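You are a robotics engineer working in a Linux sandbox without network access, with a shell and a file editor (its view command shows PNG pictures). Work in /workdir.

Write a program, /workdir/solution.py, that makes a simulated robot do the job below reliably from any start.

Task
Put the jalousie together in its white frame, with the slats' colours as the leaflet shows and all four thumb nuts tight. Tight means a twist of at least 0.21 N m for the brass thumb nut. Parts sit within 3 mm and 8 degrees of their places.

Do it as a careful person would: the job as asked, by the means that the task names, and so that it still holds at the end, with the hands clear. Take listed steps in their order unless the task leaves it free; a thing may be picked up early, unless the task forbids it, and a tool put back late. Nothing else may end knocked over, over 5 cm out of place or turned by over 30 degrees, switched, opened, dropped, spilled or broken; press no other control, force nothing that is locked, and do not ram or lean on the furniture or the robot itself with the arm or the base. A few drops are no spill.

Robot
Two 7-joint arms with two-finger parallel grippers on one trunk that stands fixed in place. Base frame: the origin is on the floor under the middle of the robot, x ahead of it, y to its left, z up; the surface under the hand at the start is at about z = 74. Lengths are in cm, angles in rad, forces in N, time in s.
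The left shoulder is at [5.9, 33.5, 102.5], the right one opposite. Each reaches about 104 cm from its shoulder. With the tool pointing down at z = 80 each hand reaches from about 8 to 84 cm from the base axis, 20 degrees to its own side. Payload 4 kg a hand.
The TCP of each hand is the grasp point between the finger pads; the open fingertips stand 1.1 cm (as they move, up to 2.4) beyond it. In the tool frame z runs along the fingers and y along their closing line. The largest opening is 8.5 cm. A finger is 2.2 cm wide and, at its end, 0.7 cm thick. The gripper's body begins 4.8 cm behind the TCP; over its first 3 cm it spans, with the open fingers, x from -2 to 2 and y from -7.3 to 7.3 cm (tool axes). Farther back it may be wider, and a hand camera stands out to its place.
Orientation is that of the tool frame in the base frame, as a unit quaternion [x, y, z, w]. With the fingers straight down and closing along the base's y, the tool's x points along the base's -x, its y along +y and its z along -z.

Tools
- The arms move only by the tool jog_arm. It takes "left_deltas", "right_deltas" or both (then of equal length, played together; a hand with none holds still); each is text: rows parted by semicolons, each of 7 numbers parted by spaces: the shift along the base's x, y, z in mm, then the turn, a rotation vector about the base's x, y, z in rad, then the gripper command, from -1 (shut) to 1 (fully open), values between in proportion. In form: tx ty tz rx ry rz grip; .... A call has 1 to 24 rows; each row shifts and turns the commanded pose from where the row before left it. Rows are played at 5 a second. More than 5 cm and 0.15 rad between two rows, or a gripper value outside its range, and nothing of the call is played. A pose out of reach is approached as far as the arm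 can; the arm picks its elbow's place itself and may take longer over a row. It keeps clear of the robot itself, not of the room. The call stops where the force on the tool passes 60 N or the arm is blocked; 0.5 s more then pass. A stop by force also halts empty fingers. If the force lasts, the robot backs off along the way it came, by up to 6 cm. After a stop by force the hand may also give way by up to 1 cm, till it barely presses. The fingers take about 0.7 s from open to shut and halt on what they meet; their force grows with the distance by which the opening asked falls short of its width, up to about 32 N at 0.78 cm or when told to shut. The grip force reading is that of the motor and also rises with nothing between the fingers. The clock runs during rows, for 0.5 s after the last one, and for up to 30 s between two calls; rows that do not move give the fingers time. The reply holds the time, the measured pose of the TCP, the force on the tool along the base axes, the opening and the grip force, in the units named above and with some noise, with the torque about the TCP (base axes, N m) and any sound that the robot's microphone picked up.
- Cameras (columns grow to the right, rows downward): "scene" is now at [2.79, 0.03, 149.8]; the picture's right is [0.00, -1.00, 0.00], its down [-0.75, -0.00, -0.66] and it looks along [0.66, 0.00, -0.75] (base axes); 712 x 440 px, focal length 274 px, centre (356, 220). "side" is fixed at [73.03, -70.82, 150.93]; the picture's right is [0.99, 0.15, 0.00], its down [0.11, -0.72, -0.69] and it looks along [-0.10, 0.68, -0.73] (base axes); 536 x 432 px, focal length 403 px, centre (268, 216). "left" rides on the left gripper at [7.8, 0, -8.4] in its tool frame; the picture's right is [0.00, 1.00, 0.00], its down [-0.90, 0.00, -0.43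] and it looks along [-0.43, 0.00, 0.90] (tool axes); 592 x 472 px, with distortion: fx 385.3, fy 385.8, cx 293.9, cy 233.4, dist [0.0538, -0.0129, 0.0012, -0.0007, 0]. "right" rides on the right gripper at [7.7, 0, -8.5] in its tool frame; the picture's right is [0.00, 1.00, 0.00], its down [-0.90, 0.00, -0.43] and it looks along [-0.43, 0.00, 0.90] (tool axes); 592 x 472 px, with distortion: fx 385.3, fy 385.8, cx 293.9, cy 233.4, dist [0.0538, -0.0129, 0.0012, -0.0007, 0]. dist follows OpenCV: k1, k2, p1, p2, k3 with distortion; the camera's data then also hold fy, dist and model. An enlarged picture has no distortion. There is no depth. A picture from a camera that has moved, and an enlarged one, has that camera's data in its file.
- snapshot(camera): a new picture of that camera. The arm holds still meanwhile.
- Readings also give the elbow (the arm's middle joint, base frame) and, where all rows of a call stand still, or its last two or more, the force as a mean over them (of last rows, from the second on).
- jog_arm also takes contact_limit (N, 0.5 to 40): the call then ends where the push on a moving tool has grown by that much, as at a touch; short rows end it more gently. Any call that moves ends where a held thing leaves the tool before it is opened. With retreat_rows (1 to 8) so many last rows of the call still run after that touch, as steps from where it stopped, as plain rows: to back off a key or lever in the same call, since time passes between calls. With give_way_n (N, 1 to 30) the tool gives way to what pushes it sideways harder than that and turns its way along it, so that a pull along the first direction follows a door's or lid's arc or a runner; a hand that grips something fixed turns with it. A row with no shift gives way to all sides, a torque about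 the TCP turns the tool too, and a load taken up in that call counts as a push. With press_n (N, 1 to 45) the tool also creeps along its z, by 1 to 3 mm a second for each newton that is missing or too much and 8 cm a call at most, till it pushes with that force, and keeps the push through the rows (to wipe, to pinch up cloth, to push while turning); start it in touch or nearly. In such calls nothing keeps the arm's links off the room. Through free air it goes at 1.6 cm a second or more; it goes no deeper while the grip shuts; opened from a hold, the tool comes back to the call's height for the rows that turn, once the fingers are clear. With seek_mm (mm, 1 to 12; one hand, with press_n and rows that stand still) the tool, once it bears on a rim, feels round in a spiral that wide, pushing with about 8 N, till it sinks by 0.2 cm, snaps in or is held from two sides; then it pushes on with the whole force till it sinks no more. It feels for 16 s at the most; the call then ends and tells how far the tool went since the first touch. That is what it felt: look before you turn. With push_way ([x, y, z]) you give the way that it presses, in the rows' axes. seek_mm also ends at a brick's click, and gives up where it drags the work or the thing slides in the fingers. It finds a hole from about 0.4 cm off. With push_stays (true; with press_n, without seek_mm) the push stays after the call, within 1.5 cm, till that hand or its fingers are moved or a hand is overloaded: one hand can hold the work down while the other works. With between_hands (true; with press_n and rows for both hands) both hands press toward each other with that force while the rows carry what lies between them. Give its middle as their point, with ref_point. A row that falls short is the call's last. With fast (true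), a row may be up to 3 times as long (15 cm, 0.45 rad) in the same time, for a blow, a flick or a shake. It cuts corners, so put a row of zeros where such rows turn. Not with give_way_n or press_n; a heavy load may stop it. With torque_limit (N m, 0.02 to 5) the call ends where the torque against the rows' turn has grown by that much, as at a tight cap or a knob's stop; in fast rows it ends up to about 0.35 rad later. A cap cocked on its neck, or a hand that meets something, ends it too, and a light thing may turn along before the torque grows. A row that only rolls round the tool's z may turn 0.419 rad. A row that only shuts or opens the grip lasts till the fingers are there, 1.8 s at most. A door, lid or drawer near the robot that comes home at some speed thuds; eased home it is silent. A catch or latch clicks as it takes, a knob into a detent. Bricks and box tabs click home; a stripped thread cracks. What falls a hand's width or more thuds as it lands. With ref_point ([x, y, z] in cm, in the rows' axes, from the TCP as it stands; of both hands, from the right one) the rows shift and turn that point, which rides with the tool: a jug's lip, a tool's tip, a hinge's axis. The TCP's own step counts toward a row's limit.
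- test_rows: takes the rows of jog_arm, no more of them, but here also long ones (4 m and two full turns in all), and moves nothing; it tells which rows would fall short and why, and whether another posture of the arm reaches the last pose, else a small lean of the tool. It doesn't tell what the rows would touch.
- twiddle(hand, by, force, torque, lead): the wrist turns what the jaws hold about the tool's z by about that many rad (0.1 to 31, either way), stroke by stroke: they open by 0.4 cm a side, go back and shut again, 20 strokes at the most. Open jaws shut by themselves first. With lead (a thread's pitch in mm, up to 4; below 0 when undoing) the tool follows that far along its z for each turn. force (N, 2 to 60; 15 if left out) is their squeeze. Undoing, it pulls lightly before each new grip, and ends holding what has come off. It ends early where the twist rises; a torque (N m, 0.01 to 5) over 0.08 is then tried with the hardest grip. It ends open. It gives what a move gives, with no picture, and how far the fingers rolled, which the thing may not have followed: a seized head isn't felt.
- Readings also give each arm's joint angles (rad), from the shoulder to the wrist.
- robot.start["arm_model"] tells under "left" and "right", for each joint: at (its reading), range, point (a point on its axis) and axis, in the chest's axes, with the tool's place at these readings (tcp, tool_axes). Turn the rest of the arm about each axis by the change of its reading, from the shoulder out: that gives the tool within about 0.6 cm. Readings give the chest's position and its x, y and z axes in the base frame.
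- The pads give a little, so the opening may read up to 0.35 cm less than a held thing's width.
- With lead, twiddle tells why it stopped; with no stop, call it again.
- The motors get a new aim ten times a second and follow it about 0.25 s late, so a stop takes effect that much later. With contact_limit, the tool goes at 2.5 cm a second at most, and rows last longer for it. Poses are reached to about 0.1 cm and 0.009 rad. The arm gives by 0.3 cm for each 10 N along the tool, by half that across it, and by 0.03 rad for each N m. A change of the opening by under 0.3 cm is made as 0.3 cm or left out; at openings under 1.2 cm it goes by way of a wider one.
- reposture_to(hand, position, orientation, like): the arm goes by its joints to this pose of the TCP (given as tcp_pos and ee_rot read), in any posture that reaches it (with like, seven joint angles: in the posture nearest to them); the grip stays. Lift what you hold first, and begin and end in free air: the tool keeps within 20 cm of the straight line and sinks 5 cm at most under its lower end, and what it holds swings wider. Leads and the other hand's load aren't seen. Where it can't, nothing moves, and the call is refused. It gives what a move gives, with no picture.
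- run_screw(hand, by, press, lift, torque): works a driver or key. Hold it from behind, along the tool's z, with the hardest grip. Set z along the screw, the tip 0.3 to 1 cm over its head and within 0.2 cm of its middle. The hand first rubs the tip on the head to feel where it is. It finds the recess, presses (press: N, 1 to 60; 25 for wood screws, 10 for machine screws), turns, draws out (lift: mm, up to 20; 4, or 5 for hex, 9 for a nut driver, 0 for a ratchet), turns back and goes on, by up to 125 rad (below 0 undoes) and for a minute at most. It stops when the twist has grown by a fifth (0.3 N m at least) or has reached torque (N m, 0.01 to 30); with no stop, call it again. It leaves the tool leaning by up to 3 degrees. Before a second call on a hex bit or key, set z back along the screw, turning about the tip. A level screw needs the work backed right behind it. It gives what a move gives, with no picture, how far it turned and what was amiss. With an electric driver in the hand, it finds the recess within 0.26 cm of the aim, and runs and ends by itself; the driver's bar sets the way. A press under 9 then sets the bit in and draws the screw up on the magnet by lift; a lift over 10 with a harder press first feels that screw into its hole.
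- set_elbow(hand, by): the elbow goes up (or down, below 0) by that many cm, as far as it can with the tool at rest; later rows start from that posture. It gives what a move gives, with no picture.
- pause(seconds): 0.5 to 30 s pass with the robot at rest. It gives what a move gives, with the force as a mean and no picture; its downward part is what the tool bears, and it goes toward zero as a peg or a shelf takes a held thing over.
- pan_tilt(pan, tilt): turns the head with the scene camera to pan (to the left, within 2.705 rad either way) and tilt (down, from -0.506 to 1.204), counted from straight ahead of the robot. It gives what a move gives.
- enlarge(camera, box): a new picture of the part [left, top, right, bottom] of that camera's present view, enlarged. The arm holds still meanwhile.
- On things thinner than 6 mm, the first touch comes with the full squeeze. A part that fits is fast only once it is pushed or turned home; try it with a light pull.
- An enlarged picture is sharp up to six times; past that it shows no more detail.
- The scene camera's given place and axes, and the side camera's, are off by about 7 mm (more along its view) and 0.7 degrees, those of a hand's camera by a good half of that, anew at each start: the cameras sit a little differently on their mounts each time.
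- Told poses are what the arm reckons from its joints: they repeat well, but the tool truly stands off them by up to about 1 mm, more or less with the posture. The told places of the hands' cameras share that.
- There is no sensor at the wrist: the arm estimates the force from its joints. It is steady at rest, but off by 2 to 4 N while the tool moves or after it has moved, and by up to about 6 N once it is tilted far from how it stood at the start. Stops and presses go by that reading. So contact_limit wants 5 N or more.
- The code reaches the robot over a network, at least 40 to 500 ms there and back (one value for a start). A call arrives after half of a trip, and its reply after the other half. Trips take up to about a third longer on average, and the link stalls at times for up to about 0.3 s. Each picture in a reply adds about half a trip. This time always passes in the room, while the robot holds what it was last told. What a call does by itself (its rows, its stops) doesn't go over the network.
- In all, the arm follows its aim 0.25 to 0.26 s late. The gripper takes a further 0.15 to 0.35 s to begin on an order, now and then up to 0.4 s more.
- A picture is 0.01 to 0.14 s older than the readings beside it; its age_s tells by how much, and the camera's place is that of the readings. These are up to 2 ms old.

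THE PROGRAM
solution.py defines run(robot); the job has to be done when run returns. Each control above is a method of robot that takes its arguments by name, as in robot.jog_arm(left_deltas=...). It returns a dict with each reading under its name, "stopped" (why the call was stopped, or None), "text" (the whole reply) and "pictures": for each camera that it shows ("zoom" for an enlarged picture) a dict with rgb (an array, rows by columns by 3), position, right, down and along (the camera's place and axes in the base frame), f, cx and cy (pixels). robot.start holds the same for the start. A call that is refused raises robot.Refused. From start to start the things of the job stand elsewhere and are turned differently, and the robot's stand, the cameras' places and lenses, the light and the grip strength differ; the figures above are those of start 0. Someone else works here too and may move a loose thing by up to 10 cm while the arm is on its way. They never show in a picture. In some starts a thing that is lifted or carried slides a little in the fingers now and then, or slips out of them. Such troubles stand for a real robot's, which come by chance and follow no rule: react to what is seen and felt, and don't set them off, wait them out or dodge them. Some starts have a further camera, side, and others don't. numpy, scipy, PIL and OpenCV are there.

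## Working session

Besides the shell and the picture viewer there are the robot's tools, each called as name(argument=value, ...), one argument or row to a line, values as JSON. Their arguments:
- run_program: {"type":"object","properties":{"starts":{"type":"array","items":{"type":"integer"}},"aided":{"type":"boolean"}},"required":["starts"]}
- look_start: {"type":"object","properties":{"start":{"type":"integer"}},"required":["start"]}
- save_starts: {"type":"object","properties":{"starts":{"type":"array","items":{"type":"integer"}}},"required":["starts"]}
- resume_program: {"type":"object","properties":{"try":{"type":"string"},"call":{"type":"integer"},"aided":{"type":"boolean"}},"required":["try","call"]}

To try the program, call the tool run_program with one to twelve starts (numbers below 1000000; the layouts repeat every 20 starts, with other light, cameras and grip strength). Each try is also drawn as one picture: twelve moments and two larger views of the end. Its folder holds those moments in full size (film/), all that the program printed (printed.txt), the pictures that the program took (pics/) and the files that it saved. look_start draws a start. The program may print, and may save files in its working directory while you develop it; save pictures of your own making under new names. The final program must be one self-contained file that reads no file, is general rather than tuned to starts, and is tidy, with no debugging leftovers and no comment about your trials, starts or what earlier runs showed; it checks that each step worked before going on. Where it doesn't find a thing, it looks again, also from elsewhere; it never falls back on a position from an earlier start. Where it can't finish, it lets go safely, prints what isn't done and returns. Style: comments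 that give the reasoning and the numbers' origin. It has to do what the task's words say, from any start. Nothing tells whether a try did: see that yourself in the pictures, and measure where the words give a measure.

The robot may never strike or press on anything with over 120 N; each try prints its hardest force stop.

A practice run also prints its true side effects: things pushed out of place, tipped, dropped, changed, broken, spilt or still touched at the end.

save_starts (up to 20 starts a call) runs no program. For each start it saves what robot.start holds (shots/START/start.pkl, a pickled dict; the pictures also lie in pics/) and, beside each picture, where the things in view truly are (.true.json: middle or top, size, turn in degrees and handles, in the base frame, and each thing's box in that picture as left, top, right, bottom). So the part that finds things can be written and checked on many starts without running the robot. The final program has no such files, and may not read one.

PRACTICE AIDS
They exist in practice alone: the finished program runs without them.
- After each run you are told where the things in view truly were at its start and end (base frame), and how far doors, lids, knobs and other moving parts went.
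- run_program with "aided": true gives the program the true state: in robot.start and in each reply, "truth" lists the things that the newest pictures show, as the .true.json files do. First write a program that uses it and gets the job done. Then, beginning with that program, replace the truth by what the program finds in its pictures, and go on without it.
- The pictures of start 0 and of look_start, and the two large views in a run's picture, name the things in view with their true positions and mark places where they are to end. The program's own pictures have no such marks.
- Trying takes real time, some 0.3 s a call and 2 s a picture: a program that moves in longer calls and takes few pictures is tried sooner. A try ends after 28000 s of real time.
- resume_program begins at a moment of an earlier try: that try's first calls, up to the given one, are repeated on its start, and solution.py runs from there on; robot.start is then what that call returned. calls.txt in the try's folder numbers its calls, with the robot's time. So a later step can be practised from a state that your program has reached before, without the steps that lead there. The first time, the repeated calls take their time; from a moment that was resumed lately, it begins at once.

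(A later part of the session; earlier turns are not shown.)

```bash
cd /workdir; grep -E "INJECT|TROUBLE|detect (slat|batten)|held|finger|seat|push|STEP|SOUND|placing|best_of batten" runs/029_start213/log.txt | sed 's/ q \[[^]]*\]//; s/err \[[^]]*\] F/F/; s/  */ /g; s/\[ /[/g' | grep -vE "detect.*\([0-9]+, \[[0-9]+\], \[(1.0|0.9)" | cut -c1-175 | awk '$1>100' | head -150
```

```text
 107.5 held right gap 0.61 39.4 TRUE [65.5, 13.8, 76.8] yaw -90.0 tilt 1 err [-0.15 0.03 -0.19]
 116.3 INJECT placed [-1.21 -16.28 0.05][35.1 0.1 -2. ]
 134.0 detect slat [63.36 -22.2 75.96][0. 0. -2.4] (69, [24, 25], [0.97, 1.0]) 8.2s TRUE [63.5, -22.3, 76.0] yaw -92.0 tilt 0 err [-0.14 0.1 -0.04]
 152.4 held right gap 0.61 39.7 TRUE [63.5, -22.3, 76.0] yaw -92.0 tilt 1 err [-0.16 0.08 -0.05]
 169.5 seat off 0.09
 169.5 STEP 2 slat 2 call 90
 187.7 held left gap 0.61 39.5 TRUE [65.5, 24.6, 76.8] yaw -90.0 tilt 1 err [-0.16 -0.01 -0.19]
 193.0 INJECT placed [1.42 16.71 -0.08][-25.1 0. 0.9]
 208.3 detect slat [65.24 11.24 75.22][51.6 -0.1 180. ] (92, [35, 36], [0.69, 1.0]) 7.9s TRUE [65.4, 11.2, 75.4] yaw -90.0 tilt 51 err [-0.16 0.04 -0.18]
 208.3 TROUBLE the slat lies where no grip fits
 237.3 held left gap 0.61 39.5 TRUE [65.5, 27.3, 76.8] yaw -90.0 tilt 0 err [-0.15 -0.03 -0.12]
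 268.5 held right gap 0.61 39.3 TRUE [48.2, -5.7, 76.0] yaw -180.0 tilt 1 err [-0.02 0.01 -0.05]
 288.4 seat off 0.07
 288.4 STEP 3 slat 3 call 157
 306.0 held left gap 0.61 39.9 TRUE [65.5, 16.5, 76.8] yaw -90.0 tilt 0 err [-0.17 -0.07 -0.18]
 311.9 INJECT placed [1.88 7.24 2.93][19.9 0. 5. ]
 327.1 detect slat None (117, [49, 50], [0.44, 0.65]) 8.3s 
 348.9 detect slat None (131, [52, 53], [0.43, 0.6]) 7.1s 
 368.0 detect slat None (142, [54, 55], [0.44, 0.53]) 8.3s 
 388.5 detect slat None (155, [57, 58], [0.53, 1.0]) 8.3s 
 408.4 detect slat [65. -58.06 75.21][91.7 4.5 90.9] (168, [60, 61], [0.68, 1.0]) 6.4s TRUE [64.1, -15.0, 76.3] yaw -90.0 tilt 35 err [0.9 -43.06 -1.09]
 419.7 detect slat [64.98 -58.03 75.2 ][-91.7 -4.7 -89.2] (169, [62], [0.72, 1.0]) 0.3s TRUE [64.1, -15.0, 76.3] yaw -90.0 tilt 35 err [0.88 -43.03 -1.1 ]
 425.8 TROUBLE the fingers met something beside the slat
 445.6 held right gap 0.61 39.8 TRUE [65.5, 19.1, 76.8] yaw -90.0 tilt 0 err [-0.07 0.07 -0.14]
 466.3 seat off 0.07
 466.3 STEP 4 slat 4 call 242
 485.3 held left gap 0.61 39.4 TRUE [65.5, 30.0, 76.8] yaw -90.0 tilt 0 err [-0.15 -0.03 -0.12]
 494.4 INJECT placed [0.2 -16.21 0.93][-15.2 0. 1.3]
 509.4 detect slat [64.04 -22.38 75.09][100.4 -1.1 0.2] (198, [74, 75], [0.83, 1.0]) 7.5s TRUE [64.2, -22.4, 74.9] yaw -89.0 tilt 71 err [-0.16 0.02 0.19]
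 509.4 TROUBLE the slat lies where no grip fits
 536.1 held left gap 0.61 39.3 TRUE [65.5, 32.6, 76.8] yaw -91.0 tilt 0 err [-0.18 0.03 -0.04]
 568.6 held right gap 0.61 39.4 TRUE [48.1, -5.7, 76.0] yaw 180.0 tilt 0 err [0.02 0. -0.05]
 588.4 seat off 0.09
 588.4 STEP 5 slat 5 call 308
 606.3 held left gap 0.61 39.2 TRUE [65.5, 21.8, 76.8] yaw -90.0 tilt 0 err [-0.21 0.02 -0.17]
 611.3 INJECT placed [0.51 15.32 1.21][25. -0. 2.]
 627.2 detect slat [64.3 10.53 76.2 ][112.1 -0.3 0.2] (230, [88, 89], [0.94, 0.97]) 7.7s TRUE [64.5, 10.4, 76.2] yaw -90.0 tilt 68 err [-0.2 0.13 -0. ]
 627.2 TROUBLE the slat lies where no grip fits
 650.4 detect slat [64.33 10.53 76.15][112. -0. -0.] (250, [92, 93], [0.94, 0.97]) 3.8s TRUE [64.5, 10.4, 76.2] yaw -90.0 tilt 68 err [-0.17 0.13 -0.05]
 650.4 TROUBLE the slat lies where no grip fits
 669.8 detect slat None (264, [96, 97], [0.45, 1.0]) 5.0s 
 684.1 detect slat [72.37 -62.7 76.36][91.4 0.2 90. ] (275, [99, 100], [0.64, 1.0]) 10.3s TRUE [64.2, -22.4, 74.9] yaw -89.0 tilt 71 err [8.17 -40.3 1.46]
 699.2 detect slat [72.35 -62.77 76.33][-91.5 -0.1 -90. ] (276, [101], [0.7, 1.0]) 0.5s TRUE [64.2, -22.4, 74.9] yaw -89.0 tilt 71 err [8.15 -40.37 1.43]
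 705.6 TROUBLE the fingers met something beside the slat
 718.3 detect slat [64.31 10.55 76.2 ][67.9 0.2 -179.9] (297, [104, 105], [0.94, 0.97]) 4.0s TRUE [64.5, 10.4, 76.2] yaw -90.0 tilt 68 err [-0.19 0.15 0. ]
 718.3 fingertip ('right', '[71.73 10.39 77.75][166.2 -29.3 6.8]') [-14. -0.01 -0. ]
 766.3 detect slat [50.49 10.05 75.25][100.5 -7. 1.8] (309, [106, 107], [0.86, 1.0]) 5.1s TRUE [50.7, 10.0, 75.4] yaw -123.0 tilt 80 err [-0.21 0.05 -0.15]
 783.8 held left gap 4.0 40.3 TRUE [50.7, 10.1, 75.4] yaw -123.0 tilt 80 err [-0.29 0.02 -0.14]
 804.1 held right gap 0.61 39.7 TRUE [49.9, -5.2, 80.2] yaw 90.0 tilt 135 err [-0.6 0.02 0.03]
 832.6 TROUBLE the slat has moved
 845.5 detect slat [48.37 -5.93 75.96][-0. -0. 89.8] (337, [115, 116], [0.74, 1.0]) 6.5s 
 864.0 held right gap 0.61 39.6 TRUE [48.4, -6.0, 76.0] yaw 0.0 tilt 179 err [-0.09 -0.01 -0.05]
 884.5 seat off 0.08
 884.5 STEP 6 slat 6 call 450
 898.8 detect slat [60. 11.25 75.35][50.2 0.4 172.8] (357, [122, 123], [0.71, 1.0]) 5.3s TRUE [60.2, 11.2, 75.4] yaw -97.0 tilt 51 err [-0.2 0.05 -0.05]
 914.4 held left gap 0.61 39.3 TRUE [60.2, 11.2, 75.4] yaw -97.0 tilt 50 err [-0.1 0.01 0.04]
 922.5 INJECT placed [1.31 28.02 0.55][39.8 0.2 3.3]
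 937.6 detect slat [64.85 22.92 76.1 ][88.4 -0.2 179.9] (370, [128, 129], [0.99, 1.0]) 8.8s TRUE [65.0, 22.9, 76.3] yaw -86.0 tilt 90 err [-0.15 0.02 -0.2 ]
 958.7 held left gap 4.0 40.7 TRUE [65.0, 22.9, 76.3] yaw 139.0 tilt 90 err [-0.18 0.02 -0.2 ]
 971.6 detect slat [48.88 -5.22 80.02][43.6 1.4 2. ] (375, [133], [0.8, 0.57]) 0.5s TRUE [49.6, -5.4, 80.1] yaw -90.0 tilt 43 err [-0.72 0.18 -0.08]
 979.7 held right gap 0.61 39.1 TRUE [49.6, -5.4, 80.1] yaw -89.0 tilt 43 err [-0.72 0.19 -0.07]
1015.3 held right gap 0.61 38.9 TRUE [48.1, -6.3, 76.0] yaw -179.0 tilt 1 err [-0.02 0.8 -0.04]
1035.5 seat off 0.08
1035.5 STEP 9 the far batten call 531
1064.9 held right gap 2.81 41.1 TRUE [62.2, -27.0, 76.3] yaw 0.0 tilt 0 err [-0.15 0.02 -0.06]
1068.4 INJECT placed [0.38 -17.12 0.95][30.3 -0.1 -4.1]
1096.8 detect batten [64.35 -22.79 75.72][-2. -2.6 172.5] (424, [147, 148], [0.99, 0.99]) 12.3s TRUE [64.5, -22.8, 75.7] yaw -8.0 tilt 3 err [-0.15 0.01 0.02]
1122.0 held right gap 2.81 41.3 TRUE [64.5, -22.8, 75.7] yaw -8.0 tilt 3 err [-0.27 0.05 0. ]
1149.4 detect batten [48.23 16.98 74.46][-0. -0. 89.9] (446, [150, 151], [0.96, 0.98]) 5.9s TRUE [48.4, 16.9, 74.5] yaw 90.0 tilt 0 err [-0.17 0.08 -0.04]
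1174.1 held right gap 2.81 40.6 TRUE [48.3, 16.9, 74.5] yaw 90.0 tilt 0 err [-0.09 0.08 -0.03]
1190.5 best_of batten [71.21 -5.37 79.75][0. -1.4 90.4] (453, [155, 156], [0.63, 1.0]) 0.3s TRUE [71.5, -5.4, 79.5] yaw 90.0 tilt 12 err [-0.29 0.03 0.25]
1190.5 seat off 1.22
1200.7 pushed home, felt 0.98
1200.7 best_of batten None (456, [157, 158], [0.49, 1.0]) 0.3s 
1200.7 TROUBLE the batten isn't to be seen in its place
1226.5 detect batten None (479, [165, 166], [0.36, 1.0]) 11.2s 
1242.0 detect batten None (491, [167, 168], [0.36, 1.0]) 12.0s 
1266.2 detect batten None (504, [170, 171], [0.32, 0.99]) 12.5s 
1283.2 detect batten None (515, [172, 173], [0.31, 0.98]) 12.9s 
1305.8 detect batten None (528, [175, 176], [0.36, 1.0]) 12.6s 
1322.5 detect batten None (543, [177, 178], [0.3, 1.0]) 12.6s 
1347.2 detect batten None (555, [180, 181], [0.28, 0.95]) 12.0s 
1381.6 detect batten None (571, [183, 184], [0.38, 0.98]) 13.1s 
1399.5 detect batten None (587, [185, 186], [0.39, 1.0]) 12.8s 
1419.9 detect batten None (600, [188, 189], [0.36, 1.0]) 14.9s 
1439.5 detect batten None (615, [190, 191], [0.52, 1.0]) 14.1s 
1465.6 detect batten None (626, [193, 194], [0.25, 0.93]) 11.1s 
1481.0 detect batten None (645, [195, 196], [0.25, 1.0]) 11.6s 
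1481.0 TROUBLE a loose batten isn't to be found
1516.2 held right gap 2.81 41.3 TRUE [62.2, -32.8, 76.3] yaw 0.0 tilt 0 err [-0.15 0.04 -0.05]
1532.5 best_of batten [71.31 -5.34 80.37][0.1 -2.5 90.3] (661, [204, 205], [0.6, 1.0]) 0.3s TRUE [71.5, -5.4, 80.4] yaw 90.0 tilt 3 err [-0.19 0.06 -0.03]
1532.5 seat off 2.09
1532.5 TROUBLE the batten isn't home
1557.6 detect batten [71.33 -5.3 80.36][1.3 -2.4 90.3] (681, [210, 211], [0.92, 0.99]) 6.2s TRUE [71.5, -5.4, 80.4] yaw 90.0 tilt 3 err [-0.17 0.1 -0.04]
1582.5 held left gap 2.81 40.6 TRUE [71.5, -5.4, 80.4] yaw 90.0 tilt 3 err [0.03 0. -0.02]
1596.7 best_of batten [71.37 -5.39 80.41][0.1 -2.9 90.1] (688, [215, 216], [0.67, 1.0]) 0.3s TRUE [71.6, -5.5, 80.4] yaw 90.0 tilt 3 err [-0.23 0.11 0.01]
1596.7 seat off 2.22
1596.7 TROUBLE the batten isn't home
1622.2 detect batten [71.38 -5.37 80.35][-3.5 -2.3 90.1] (710, [221, 222], [0.96, 0.99]) 5.9s TRUE [71.6, -5.5, 80.4] yaw 90.0 tilt 3 err [-0.22 0.13 -0.05]
1640.9 held right gap 2.84 40.7 TRUE [71.4, -5.5, 80.4] yaw 90.0 tilt 3 err [-0.02 -0.14 -0.02]
1655.5 best_of batten [71.34 -5.39 80.5 ][0.1 -2.3 90.2] (717, [226, 227], [0.59, 1.0]) 0.3s TRUE [71.5, -5.5, 80.4] yaw 90.0 tilt 3 err [-0.16 0.11 0.1 ]
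1655.5 seat off 2.17
1655.5 TROUBLE the batten isn't home
1662.8 STEP 10 the near batten call 786
1680.7 detect batten [71.38 -5.46 80.34][-7.2 -2.7 90.1] (739, [232, 233], [0.7, 0.99]) 5.6s TRUE [71.5, -5.5, 80.4] yaw 90.0 tilt 3 err [-0.12 0.04 -0.06]
1691.9 detect batten None (740, [234], [0.48, 1.0]) 0.5s 
1691.9 placing failed the batten isn't where it was
1716.7 detect batten None (765, [241, 242], [0.36, 1.0]) 12.0s 
1740.9 detect batten None (777, [244, 245], [0.31, 1.0]) 12.0s 
1757.2 detect batten None (791, [246, 247], [0.42, 0.94]) 11.2s 
1778.2 detect batten None (809, [249, 250], [0.4, 0.99]) 11.1s 
1793.8 detect batten None (824, [251, 252], [0.26, 1.0]) 11.7s 
1821.4 detect batten None (835, [254, 255], [0.19, 0.99]) 13.3s 
1855.6 detect batten None (848, [257, 258], [0.39, 1.0]) 12.0s 
1872.0 detect batten None (863, [259, 260], [0.34, 1.0]) 11.9s 
1890.4 detect batten None (876, [262, 263], [0.34, 0.99]) 12.7s 
1907.3 detect batten None (891, [264, 265], [0.42, 0.99]) 12.7s 
1933.0 detect batten None (902, [267, 268], [0.33, 0.94]) 12.4s 
1950.8 detect batten None (913, [269, 270], [0.25, 1.0]) 11.2s 
1950.8 TROUBLE a loose batten isn't to be found
1986.7 detect batten None (936, [277, 278], [0.37, 1.0]) 12.4s 
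2011.6 detect batten None (948, [280, 281], [0.38, 1.0]) 12.3s 
2028.2 detect batten None (963, [282, 283], [0.39, 1.0]) 12.8s 
2050.6 detect batten None (974, [285, 286], [0.43, 0.99]) 11.4s 
2067.1 detect batten None (989, [287, 288], [0.29, 1.0]) 13.6s 
2096.9 detect batten None (1001, [290, 291], [0.17, 1.0]) 11.5s 
2130.4 detect batten None (1018, [293, 294], [0.4, 1.0]) 12.4s 
2147.6 detect batten None (1029, [295, 296], [0.5, 0.88]) 13.7s 
2167.9 detect batten None (1050, [298, 299], [0.33, 0.99]) 14.2s 
2186.4 detect batten None (1065, [300, 301], [0.46, 1.0]) 13.3s 
2213.0 detect batten None (1079, [303, 304], [0.38, 0.98]) 10.9s 
2230.2 detect batten None (1091, [305, 306], [0.28, 1.0]) 12.5s 
2230.2 TROUBLE a loose batten isn't to be found
```

```bash
cd /workdir && ls && wc -l src/*.py && cat build.sh && ls runs | tail -8
```

```text
build.sh
dev
lg.sh
log.txt
mont.py
pics
runs
sh.py
shots
sl.sh
solution.py
src
start0
tools_dump.py
view
   264 src/a_geom.py
   279 src/b_vision.py
   306 src/c_arm.py
   167 src/d_bench.py
   365 src/e_find.py
   587 src/f_job.py
  1968 total
#!/bin/bash
# usage: build.sh            -> plain program ; build.sh 'python lines' -> with the dev wrapper
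cd /workdir; cat src/[a-f]_*.py > solution.py
if [ $# -gt 0 ]; then cat dev/wrap.py >> solution.py; echo "$1" >> solution.py; fi
python3 -c "import ast;ast.parse(open('/workdir/solution.py').read())" && wc -l solution.py
027_start210
027_start211
027_start216
027_start219
028_start210
028_start211
029_start213
029_start214
```

```bash
cd /workdir && cat src/e_find.py
```

```text
# ---------------------------------------------------------------------------------- finding

VIEW_ATTITUDES = np.array([attitude(yaw, lean, roll) for yaw in range(-80, 81, 20)
                           for lean in range(0, 51, 10) for roll in (0, 17, -17, 35, -35)])


class Finder(Bench):
    """Calibrates the cameras and finds the parts."""

    def __init__(self, robot):
        super().__init__(robot)
        self.mounts = {camera: np.eye(4) for camera in ("scene", "left", "right")}
        self.overview = None

    def view(self, picture, camera):
        return View(picture, self.mounts[camera], self.left.solids() + self.right.solids())

    def snap(self, camera):
        return self.view(self.link.call("snapshot", camera=camera)["pictures"][camera], camera)

    def zoom(self, point, half_width):
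        """The scene camera's picture of so many cm to each side of a point; sharp up to six times."""
        whole = np.array([self.overview.width, self.overview.height])
        size = whole * np.clip(2 * half_width * self.overview.scale(point) / whole[0], 1 / 6, 1)
        corner = np.clip(self.overview.project(point)[0] - size / 2, 0, whole - size)
        reply = self.link.call("enlarge", camera="scene", box=[int(round(v)) for v in (*corner, *corner + size)])
        return self.view(reply["pictures"]["zoom"], "scene")

    def viewpoint(self, arm, point, distance, wish, unlike=()):
        """Cost and tool pose for a look at point, near the attitude wished and unlike the given views."""
        tools = VIEW_ATTITUDES.copy()
        cameras = tools @ arm.camera
        tools[:, :3, 3] = point - distance * cameras[:, :3, 2] - cameras[:, :3, 3]
        costs = arm.strain(tools) + np.array([apart(t, wish)[1] for t in VIEW_ATTITUDES]) / 15
        for view in unlike:     # two views fix a thing's depth if they are 25 degrees apart
            costs += np.maximum(0, 25 - angle(cameras[:, :3, 2], point - view.eye)) / 3
        solids = self.solids()
        for i in np.argsort(costs)[:np.count_nonzero(costs < 14)]:
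            points = apply(tools[i], gripper(WIDE).skin)
            if self.room(points, solids) > 2.5 and points[:, 2].min() > self.table + 7.5:
                return costs[i], tools[i]
        return np.inf, None

    def look(self, arm, point, distance, wish=attitude(lean=20), unlike=()):
        tool = self.viewpoint(arm, point, distance, wish, unlike)[1]
        if tool is None:
            raise Trouble("the %s hand can't look there" % arm.name)
        self.park(self.other(arm))
        arm.asked = WIDE        # open fingers hide the least
        self.travel(arm, tool)
        return self.snap(arm.name)

    def look_twice(self, point, distance):
        """Two views of a point by the hand that gets there best."""
        arm = min(self.arms, key=lambda a: self.viewpoint(a, point, distance, attitude(lean=20))[0]
                  - 0.03 * a.side * (point[1] - self.frame[1, 3]))
        first = self.look(arm, point, distance)
        return [first, self.look(arm, point, distance, attitude(lean=20, roll=-25 * arm.side), [first])]

    # The frame and the cameras.

    def frame_in(self, view, guess, reach):
        """The frame's pose as this one view has it, within reach cm of the guess; None if it isn't there."""
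        seeds = grid_of(guess, reach, reach, 0.5, (-2, 0, 2))
        guess = Fit([view], FRAME_OUTLINE, "white").search(seeds, 0.5, keep=4)[0]
        fit = Fit([view], FRAME, "white")
        # A camera is off most along its view, and the row of slots has false fits near the true one.
        starts = [moved(guess, share * (guess[:3, 3] - view.eye)) for share in (0, -0.025, 0.025)]
        reaches = (0.5, 0.3, 0.2, 0.12, 0.07, 0.04)
        found = max((fit.adjust(start, (1,) * 6, reaches=reaches) for start in starts), key=fit.quality)
        return found if min(fit.quality(found)) > 0.72 else None

    def find_frame(self):
        """Search all the table within the arms' reach; returns the close view and the frame's pose in it."""
        for tilt in (0.9, 1.05, 0.75):
            self.link.call("pan_tilt", pan=0, tilt=tilt)
            self.link.call("pause", seconds=0.5)
            self.overview = self.snap("scene")
            seeds = grid_of(shift(62, 0, self.table + FRAME_HEIGHT), 28, 40, 1.5, range(-32, 33, 8))
            for guess in Fit([self.overview], FRAME_OUTLINE, "white").search(seeds, 1.5, level=True, keep=6)[:3]:
                view = self.zoom(guess[:3, 3], 20)
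                found = self.frame_in(view, guess, 1)
                if found is not None:
                    self.frame = guess
                    return view, found
        raise Trouble("the frame isn't to be seen")

    def calibrate(self):
        """Fix the frame's pose and the three cameras' mounts from several views of the frame."""
        scene, in_scene = self.find_frame()
        start, corners, sightings = self.frame, FRAME.corners[::12], []
        # Turns about all three axes show a mount's shift; a sideways move alone shows its roll.
        looks = ((-6, 0, 20, 0), (6, 0, 20, 0), (0, 20, 20, 35), (0, 80, 40, 0), (0, -20, 0, 0))
        for arm, count in ((self.right, 5), (self.left, 3)):
            views, mirror = [], -arm.side
            for y, yaw, lean, roll in looks[:count]:
                wish = attitude(mirror * yaw, lean, mirror * roll)
                view = self.look(arm, apply(start, (-2, mirror * y, 0)), 27, wish)
                found = self.frame_in(view, start, 3)
                if found is not None:
                    views.append((view.told, apply(inverse(view.pose) @ found, corners)))
            if len(views) < count - 1:
                raise Trouble("the %s camera doesn't see the frame" % arm.name)
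            sightings.append(views)

        def unpack(x):
            return stepped(start, np.r_[x[:3], 0, 0, x[3]]), twist(x[4:].reshape(2, 6))

        def misses(x):
            frame, mounts = unpack(x)
            # A view's corners are off together by about 0.5 mm; a mount by 5 mm and 0.4 degrees.
            off = [apply(inverse(told @ mount) @ frame, corners) - seen
                   for views, mount in zip(sightings, mounts) for told, seen in views]
            return np.r_[np.ravel(off) / (0.05 * np.sqrt(len(corners))), x[4:] / np.tile(np.repeat([0.5, 0.007], 3), 2)]

        best = least_squares(misses, np.zeros(16), x_scale="jac").x
        self.frame, (self.mounts["right"], self.mounts["left"]) = unpack(best)
        self.mounts["scene"] = inverse(scene.told) @ self.frame @ inverse(in_scene) @ scene.pose
        self.table = self.frame[2, 3] - FRAME_HEIGHT
        self.fixtures = BRACKETS.placed(self.frame @ shift(z=-FRAME_HEIGHT))

    def register(self, view, extra=()):
        """Correct a view's place by the frame in it: the arm is up to 1 mm off, and the frame has play."""
        fit = Fit([view], FRAME, "white", self.fixtures + self.part_solids() + list(extra))
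        seen = fit.adjust(self.frame, (0.12, 0.12, 0.08, 0.15, 0.15, 0.3))
        if fit.quality(seen)[0] > 0.6:
            view.pose = self.frame @ inverse(seen) @ view.pose
        return view

    def follow_frame(self):
        """Measure the frame anew, with the arms away: any push may use up its 1 mm of play."""
        self.park(*self.arms)
        fit = Fit([self.zoom(self.frame[:3, 3], 20)], FRAME, "white", self.fixtures + self.part_solids())
        found = fit.adjust(self.frame, (0.2, 0.2, 0.001, 0.001, 0.001, 0.6), level=True, reaches=(0.3, 0.2, 0.12, 0.07))
        if fit.quality(found)[0] > 0.6:
            for part in self.parts:
                if part.fitted:
                    part.pose = found @ inverse(self.frame) @ part.pose
            self.frame = found

    def read_leaflet(self):
        """The slats' colours from the right, off the view from above: the largest patch of just those two."""
        for y, half_width in ((12, 28), (32, 28), (-12, 28), (0, 50)):
            view = self.zoom(apply(self.frame, (20, y, 6)), half_width)
            r, g, b = np.moveaxis(view.image, -1, 0) + 4
            teal, yellow = (r < 0.75 * g) & (b > 0.7 * g), (b < 0.65 * r) & (g > 0.6 * r) & (g < r)
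            to_cm = view.scale(apply(self.frame, (20, y, 6)))
            # The stripes are parted by thin lines; all other coloured drawings are under 2.5 cm wide.
            patch = (teal | yellow).astype(np.uint8)
            patch = cv2.morphologyEx(patch, cv2.MORPH_CLOSE, np.ones((int(0.3 * to_cm) + 1,) * 2))
            patch = cv2.morphologyEx(patch, cv2.MORPH_OPEN, np.ones((int(2.5 * to_cm),) * 2))
            count, labels, stats, centres = cv2.connectedComponentsWithStats(patch)
            for i in 1 + np.argsort(-stats[1:, cv2.CC_STAT_AREA]):
                row = int(centres[i, 1])
                columns = np.flatnonzero(labels[row] == i)
                behind = self.before_leaflets(view.at_height(centres[i], self.table)) < -3
                if behind and len(columns) > 24:
                    shares = [teal[row - 2:row + 3, stripe].mean() for stripe in np.array_split(columns[::-1], 8)]
                    if sum(share > 0.6 for share in shares) == 4 and sum(share < 0.4 for share in shares) == 4:
                        return ["teal" if share > 0.5 else "yellow" for share in shares]
        raise Trouble("the leaflet can't be read")

    def map_table(self):
        """With the arms away, note where the table shows its plain grey."""
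        self.follow_frame()
        self.overview = view = self.snap("scene")
        cells = np.stack(np.meshgrid(np.arange(92), np.arange(220), indexing="ij"), -1) * self.CELL + self.MAP_FROM
        points = apply(self.frame, np.dstack([cells, np.full(cells.shape[:2], -FRAME_HEIGHT)]))
        pixels = view.project(points)[0].astype(np.float32)
        colours = np.log(cv2.remap(view.image, pixels[..., 0], pixels[..., 1], cv2.INTER_LINEAR) + 4)
        change = colours - np.median(colours[(np.abs(cells - (-13, 0)) < (3, 20)).all(-1)], axis=0)
        plain = (np.ptp(change, axis=-1) < 0.18) & (np.abs(change.mean(-1) + 0.1) < 0.4)
        self.bare = ndimage.distance_transform_edt(np.pad(ndimage.median_filter(plain, 3), 1))[1:-1, 1:-1] * self.CELL

    # The loose parts.

    def fit(self, part, views):
        twins = self.part_solids(part, part.colour) + (FRAME.placed(self.frame) if part.colour == "white" else [])
        return Fit(views, part.kind.shape, part.colour, self.solids(part), twins)

    def laid_flat(self, part, t):
        """The pose t with its lowest face flat on what is under it; None if nothing is, within 8 mm."""
        spin = turn("z", 30 if part.kind is NUT else 0)     # a nut bears on its corners, as it does in the jaws
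        up = max(part.kind.shape.solids[0].placed(t @ spin).normals, key=lambda normal: normal[2])
        t = stepped(t, np.r_[0, 0, 0, unit(np.cross(up, UP)) * np.radians(angle(up, UP))])
        skin = apply(t @ spin, part.kind.shape.skin) + 0.8 * UP
        level = skin[:, 2].min()
        # The fixtures' rims are known to 4 mm only, so just what is under its middle counts of them.
        middle = np.c_[rod(4, 0.4, (0, 0), t[:2, 3])[0], np.full(4, level)]
        fall = min([level - self.table] + [solid.entry(middle, -UP).min() for solid in self.solids(part)]
                   + [solid.entry(skin, -UP).min() for solid in self.part_solids(part, sure=True)])
        return moved(t, (0.8 - fall) * UP) if 0 < fall < 1.6 else None

    def detect(self, part, views, seeds, reach, level=False, least=0.5, expected=None):
        """The part's best pose from these seeds; None if the pictures don't bear it out.

        The likely poses, the expected one or else those that lie flat, win a near tie. Pictures tell a
        small thing's tilt poorly, and a bar whose ends are out of sight fits anywhere along itself.
        """
        fit = self.fit(part, views)
        found = list(fit.search(seeds, reach, level)[:4])
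        if level:
            slack = (0.3, 0.3, 0.1 if len(views) > 1 else 0.02, 0.3, 0.3, 4)
            likely = [] if expected is None else [fit.adjust(expected, slack, level)]
        else:
            slack = (0.3, 0.3, 0.3, 6, 6, 6)
            if part.kind is NUT:        # from afar its hexagon looks the same either way up
                found += [t @ shift(z=0.7) @ DOWN for t in found[:2]]
            else:                       # a bar's roll and its place along itself show least: the search may stall
                slid = np.array([[t @ shift(x) for x in np.arange(-7, 7.1, 0.1)] for t in found[:2]])
                slid = slid[range(len(slid)), fit.score(slid, fit.maps(0.2, found[0][:3, 3])).argmax(1)]
                found += [fit.adjust(t @ turn("x", a), slack) for t in slid for a in (0, 12, -12)]
            # Two views may disagree on the height by 5 mm, so it is left free till the choice is made.
            flat = [fit.adjust(t, (0.3, 0.3, 0.3, 0.01, 0.01, 6), level=True)
                    for t in (self.laid_flat(part, t) for t in found) if t is not None]
            likely = [t for t in flat if self.laid_flat(part, t) is not None]
        found = np.array([fit.adjust(t, slack, level, (0.12, 0.07, 0.04)) for t in found] + likely)
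        scores = fit.score(found[:, None], fit.maps(0.04, found[0, :3, 3]))[:, 0]
        scores[len(found) - len(likely):] += 0.13 * np.abs(scores.max())
        if not level and part.kind is not NUT:      # the score alone favours a roll that shows more edges
            scores += [0.5 * fit.quality(t)[0] for t in found]
        best = found[scores.argmax()]
        edges, colour = fit.quality(best)
        rested = None if level else self.laid_flat(part, best)
        if rested is not None and np.radians(apart(best, rested)[1]) * part.kind.shape.solids[0].radius < 0.2:
            best = rested
        return best if edges > least and colour > 0.5 and self.claim(part, best, views, edges) else None

    def claim(self, part, t, views, edges):
        """Whether the part may have the pose t, which fits this share of its edges, for all the other parts.

        Two things can't be in one place. But a falling part may have knocked another aside, so a clear
        fit ousts a booked pose that the views bear out less. A mere guess doesn't count against a bar.
        """
        points = apply(t, part.kind.shape.face)
        rivals = [other for other in self.parts
                  if other is not part and other.pose is not None and (other.sure or part.kind is NUT)
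                  and min(solid.distance(points).min() for solid in other.kind.shape.placed(other.pose)) < -0.25]
        for other in rivals:
            if other.fitted or edges < max(0.85, self.fit(other, views).quality(other.pose)[0] + 0.15):
                return False
        for other in rivals:
            other.lose()
        return True

    def best_of(self, part, views, poses, slack):
        """Which of a few possible poses (families x members) the part has, refined; None if it has none."""
        fit = self.fit(part, views)
        scores = fit.score(poses, fit.maps(0.1, poses[0, 0, :3, 3]))
        found = fit.adjust(poses.reshape(-1, 4, 4)[scores.argmax()], slack, reaches=(0.12, 0.07, 0.04))
        return found if min(fit.quality(found)) > 0.55 else None

    def blobs(self, view, part):
        """Patches of the part's colour that no known thing explains, the likeliest first.

        Each comes as points along its pixels' rays, from just over what lies behind to 4.5 cm before it.
        """
        fit = self.fit(part, [view])
        pixels = np.stack(np.meshgrid(np.arange(view.width), np.arange(view.height)), -1)
        rays = view.rays(pixels)
        depth = np.minimum(view.depths(self.solids(part)), (self.table - view.eye[2]) / np.minimum(rays[..., 2], -0.05))
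        behind = view.eye + rays * depth[..., None]
        to_cm = view.focal[0] / np.median(depth)
        mask = (fit.tints[0] > 0) & (self.before_leaflets(behind) > 0.3) & (view.depths(view.blind) == FAR)
        mask &= np.abs(apply(inverse(self.frame), behind)[..., :2]).max(-1) < 56
        mask = cv2.morphologyEx(mask.astype(np.uint8), cv2.MORPH_OPEN, np.ones((int(0.35 * to_cm) + 1,) * 2))
        count, labels, stats, centres = cv2.connectedComponentsWithStats(mask)
        areas = stats[:, cv2.CC_STAT_AREA] / to_cm ** 2
        whole = part.kind.shape.area.sum() / 4      # a convex body's mean outline
        found = []
        for i in sorted(np.flatnonzero(areas[1:] > part.kind.least) + 1, key=lambda i: abs(np.log(areas[i] / whole))):
            rows, columns = np.nonzero(labels == i)
            # A thing's middle is most likely near the middle of its patch.
            order = np.argsort(np.hypot(columns - centres[i, 0], rows - centres[i, 1]))
            some = order[(np.linspace(0, 0.95, 24) ** 2 * len(order)).astype(int)]
            ways, ground = unit(rays[rows[some], columns[some]]), behind[rows[some], columns[some]]
            distances = (1.2, 0.5, 2.0) if part.kind is NUT else (2.0, 0.6, 3.2, 4.5)
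            found.append(np.vstack([ground - distance * ways for distance in distances]))
        return found

    def examine(self, part, places):
        """Look closely where the part's middle may be, and fit it in any orientation."""
        try:
            views = self.look_twice(np.median(places, axis=0), part.kind.viewing)
        except Trouble:
            return False
        seeds = np.array([pose(place) for place in places]) @ part.kind.turns[:, None]
        # Edges between faces of one colour are faint, and an upturned nut shows many of them.
        part.pose = self.detect(part, views, seeds, part.kind.reach, least=0.55 if part.kind is NUT else 0.62)
        part.sure = part.pose is not None
        return part.sure

    def lookouts(self, part):
        """Views to search in: the scene camera's, then a hand's from above, first where it was last."""
        places = [apply(self.frame, (-4, y, -2)) for y in (0, 28, -30)]
        if part.last_place is not None:
            places.sort(key=lambda place: np.linalg.norm(place - part.last_place))
            places.insert(0, part.last_place)
        for place in places:
            self.park(*self.arms)
            yield self.zoom(place, 22)
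        for place in places:
            yield self.look(self.left if place[1] > self.frame[1, 3] else self.right, place, 33)

    def locate(self, part):
        """Make sure of the part's pose, searching for it if need be."""
        if part.sure:
            return
        if part.pose is not None:
            near = part.pose[:3, 3] + part.kind.reach * np.array(list(itertools.product((0, -1, 1), repeat=3)))
            part.lose()
            if self.examine(part, near):
                return
        for view in self.lookouts(part):
            for places in self.blobs(view, part)[:2]:
                if self.examine(part, places):
                    return
        part.blocked = 1        # it waits for the others, which may hide it
        raise Missing("a %s %s isn't to be found" % (part.colour if part.kind is SLAT else "loose", part.kind.name))

    def find_stock(self, parts, height, fixture):
        """Find parts that wait side by side, pointing away from the robot, and place their fixture."""
        self.park(*self.arms)
        kind, middles = parts[0].kind, []
        scene = self.zoom(apply(self.frame, (-3, 0, -2)), 52)
        level = pose((*self.frame[:2, 3], self.table + height), self.frame[:3, :3])
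        for part in parts[::4]:
            seeds = grid_of(level, 14, 48, 0.7, (-12, -6, 0, 6, 12))
            middles.append(self.fit(part, [scene]).search(seeds, 0.7, level=True, keep=8)[0])
        middle = pose(np.mean([t[:3, 3] for t in middles], axis=0), middles[0][:3, :3])
        views = self.look_twice(middle[:3, 3], kind.viewing + 2)
        for part in parts:
            part.pose = self.detect(part, views, grid_of(middle, 2.5, 18, 0.4, (-3, 0, 3)), 0.4, level=True)
            part.sure = part.pose is not None
        found = [part.pose for part in parts if part.sure]
        if found:
            self.fixtures += fixture.placed(pose((*np.mean(found, axis=0)[:2, 3], self.table), found[0][:3, :3]))

    def spot_nuts(self):
        """Rough poses of the loose nuts from the scene camera; anyone may have moved them since the last look."""
        self.follow_frame()
        missing = [nut for nut in self.nuts if not nut.fitted]
        for nut in missing:
            nut.lose()
        for y in (-30, 0, 28):
            if not missing:
                break
            view = self.zoom(apply(self.frame, (-4, y, -3)), 21)
            for places in self.blobs(view, missing[0])[:7]:
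                while missing:      # nuts that touch make one patch
                    seeds = np.array([pose(place) for place in places]) @ NUT.turns[::2, None]
                    found = self.detect(missing[0], [view], seeds, 0.5, least=0.75)
                    if found is None:
                        break
                    # One view leaves the distance open: the nut is as far off as it can be without sinking in.
                    ray, solids = unit(found[:3, 3] - view.eye), self.solids(sure=True)
                    for distance in np.arange(-1.5, 3, 0.15):
                        t = moved(found, distance * ray)
                        if self.room(apply(t, NUT.shape.corners), solids, 0.1) < 0.05:
                            break
                    if any(nut.pose is not None and apart(nut.pose, t)[0] < 1.6 for nut in self.nuts):
                        break
                    missing.pop(0).pose = t
```

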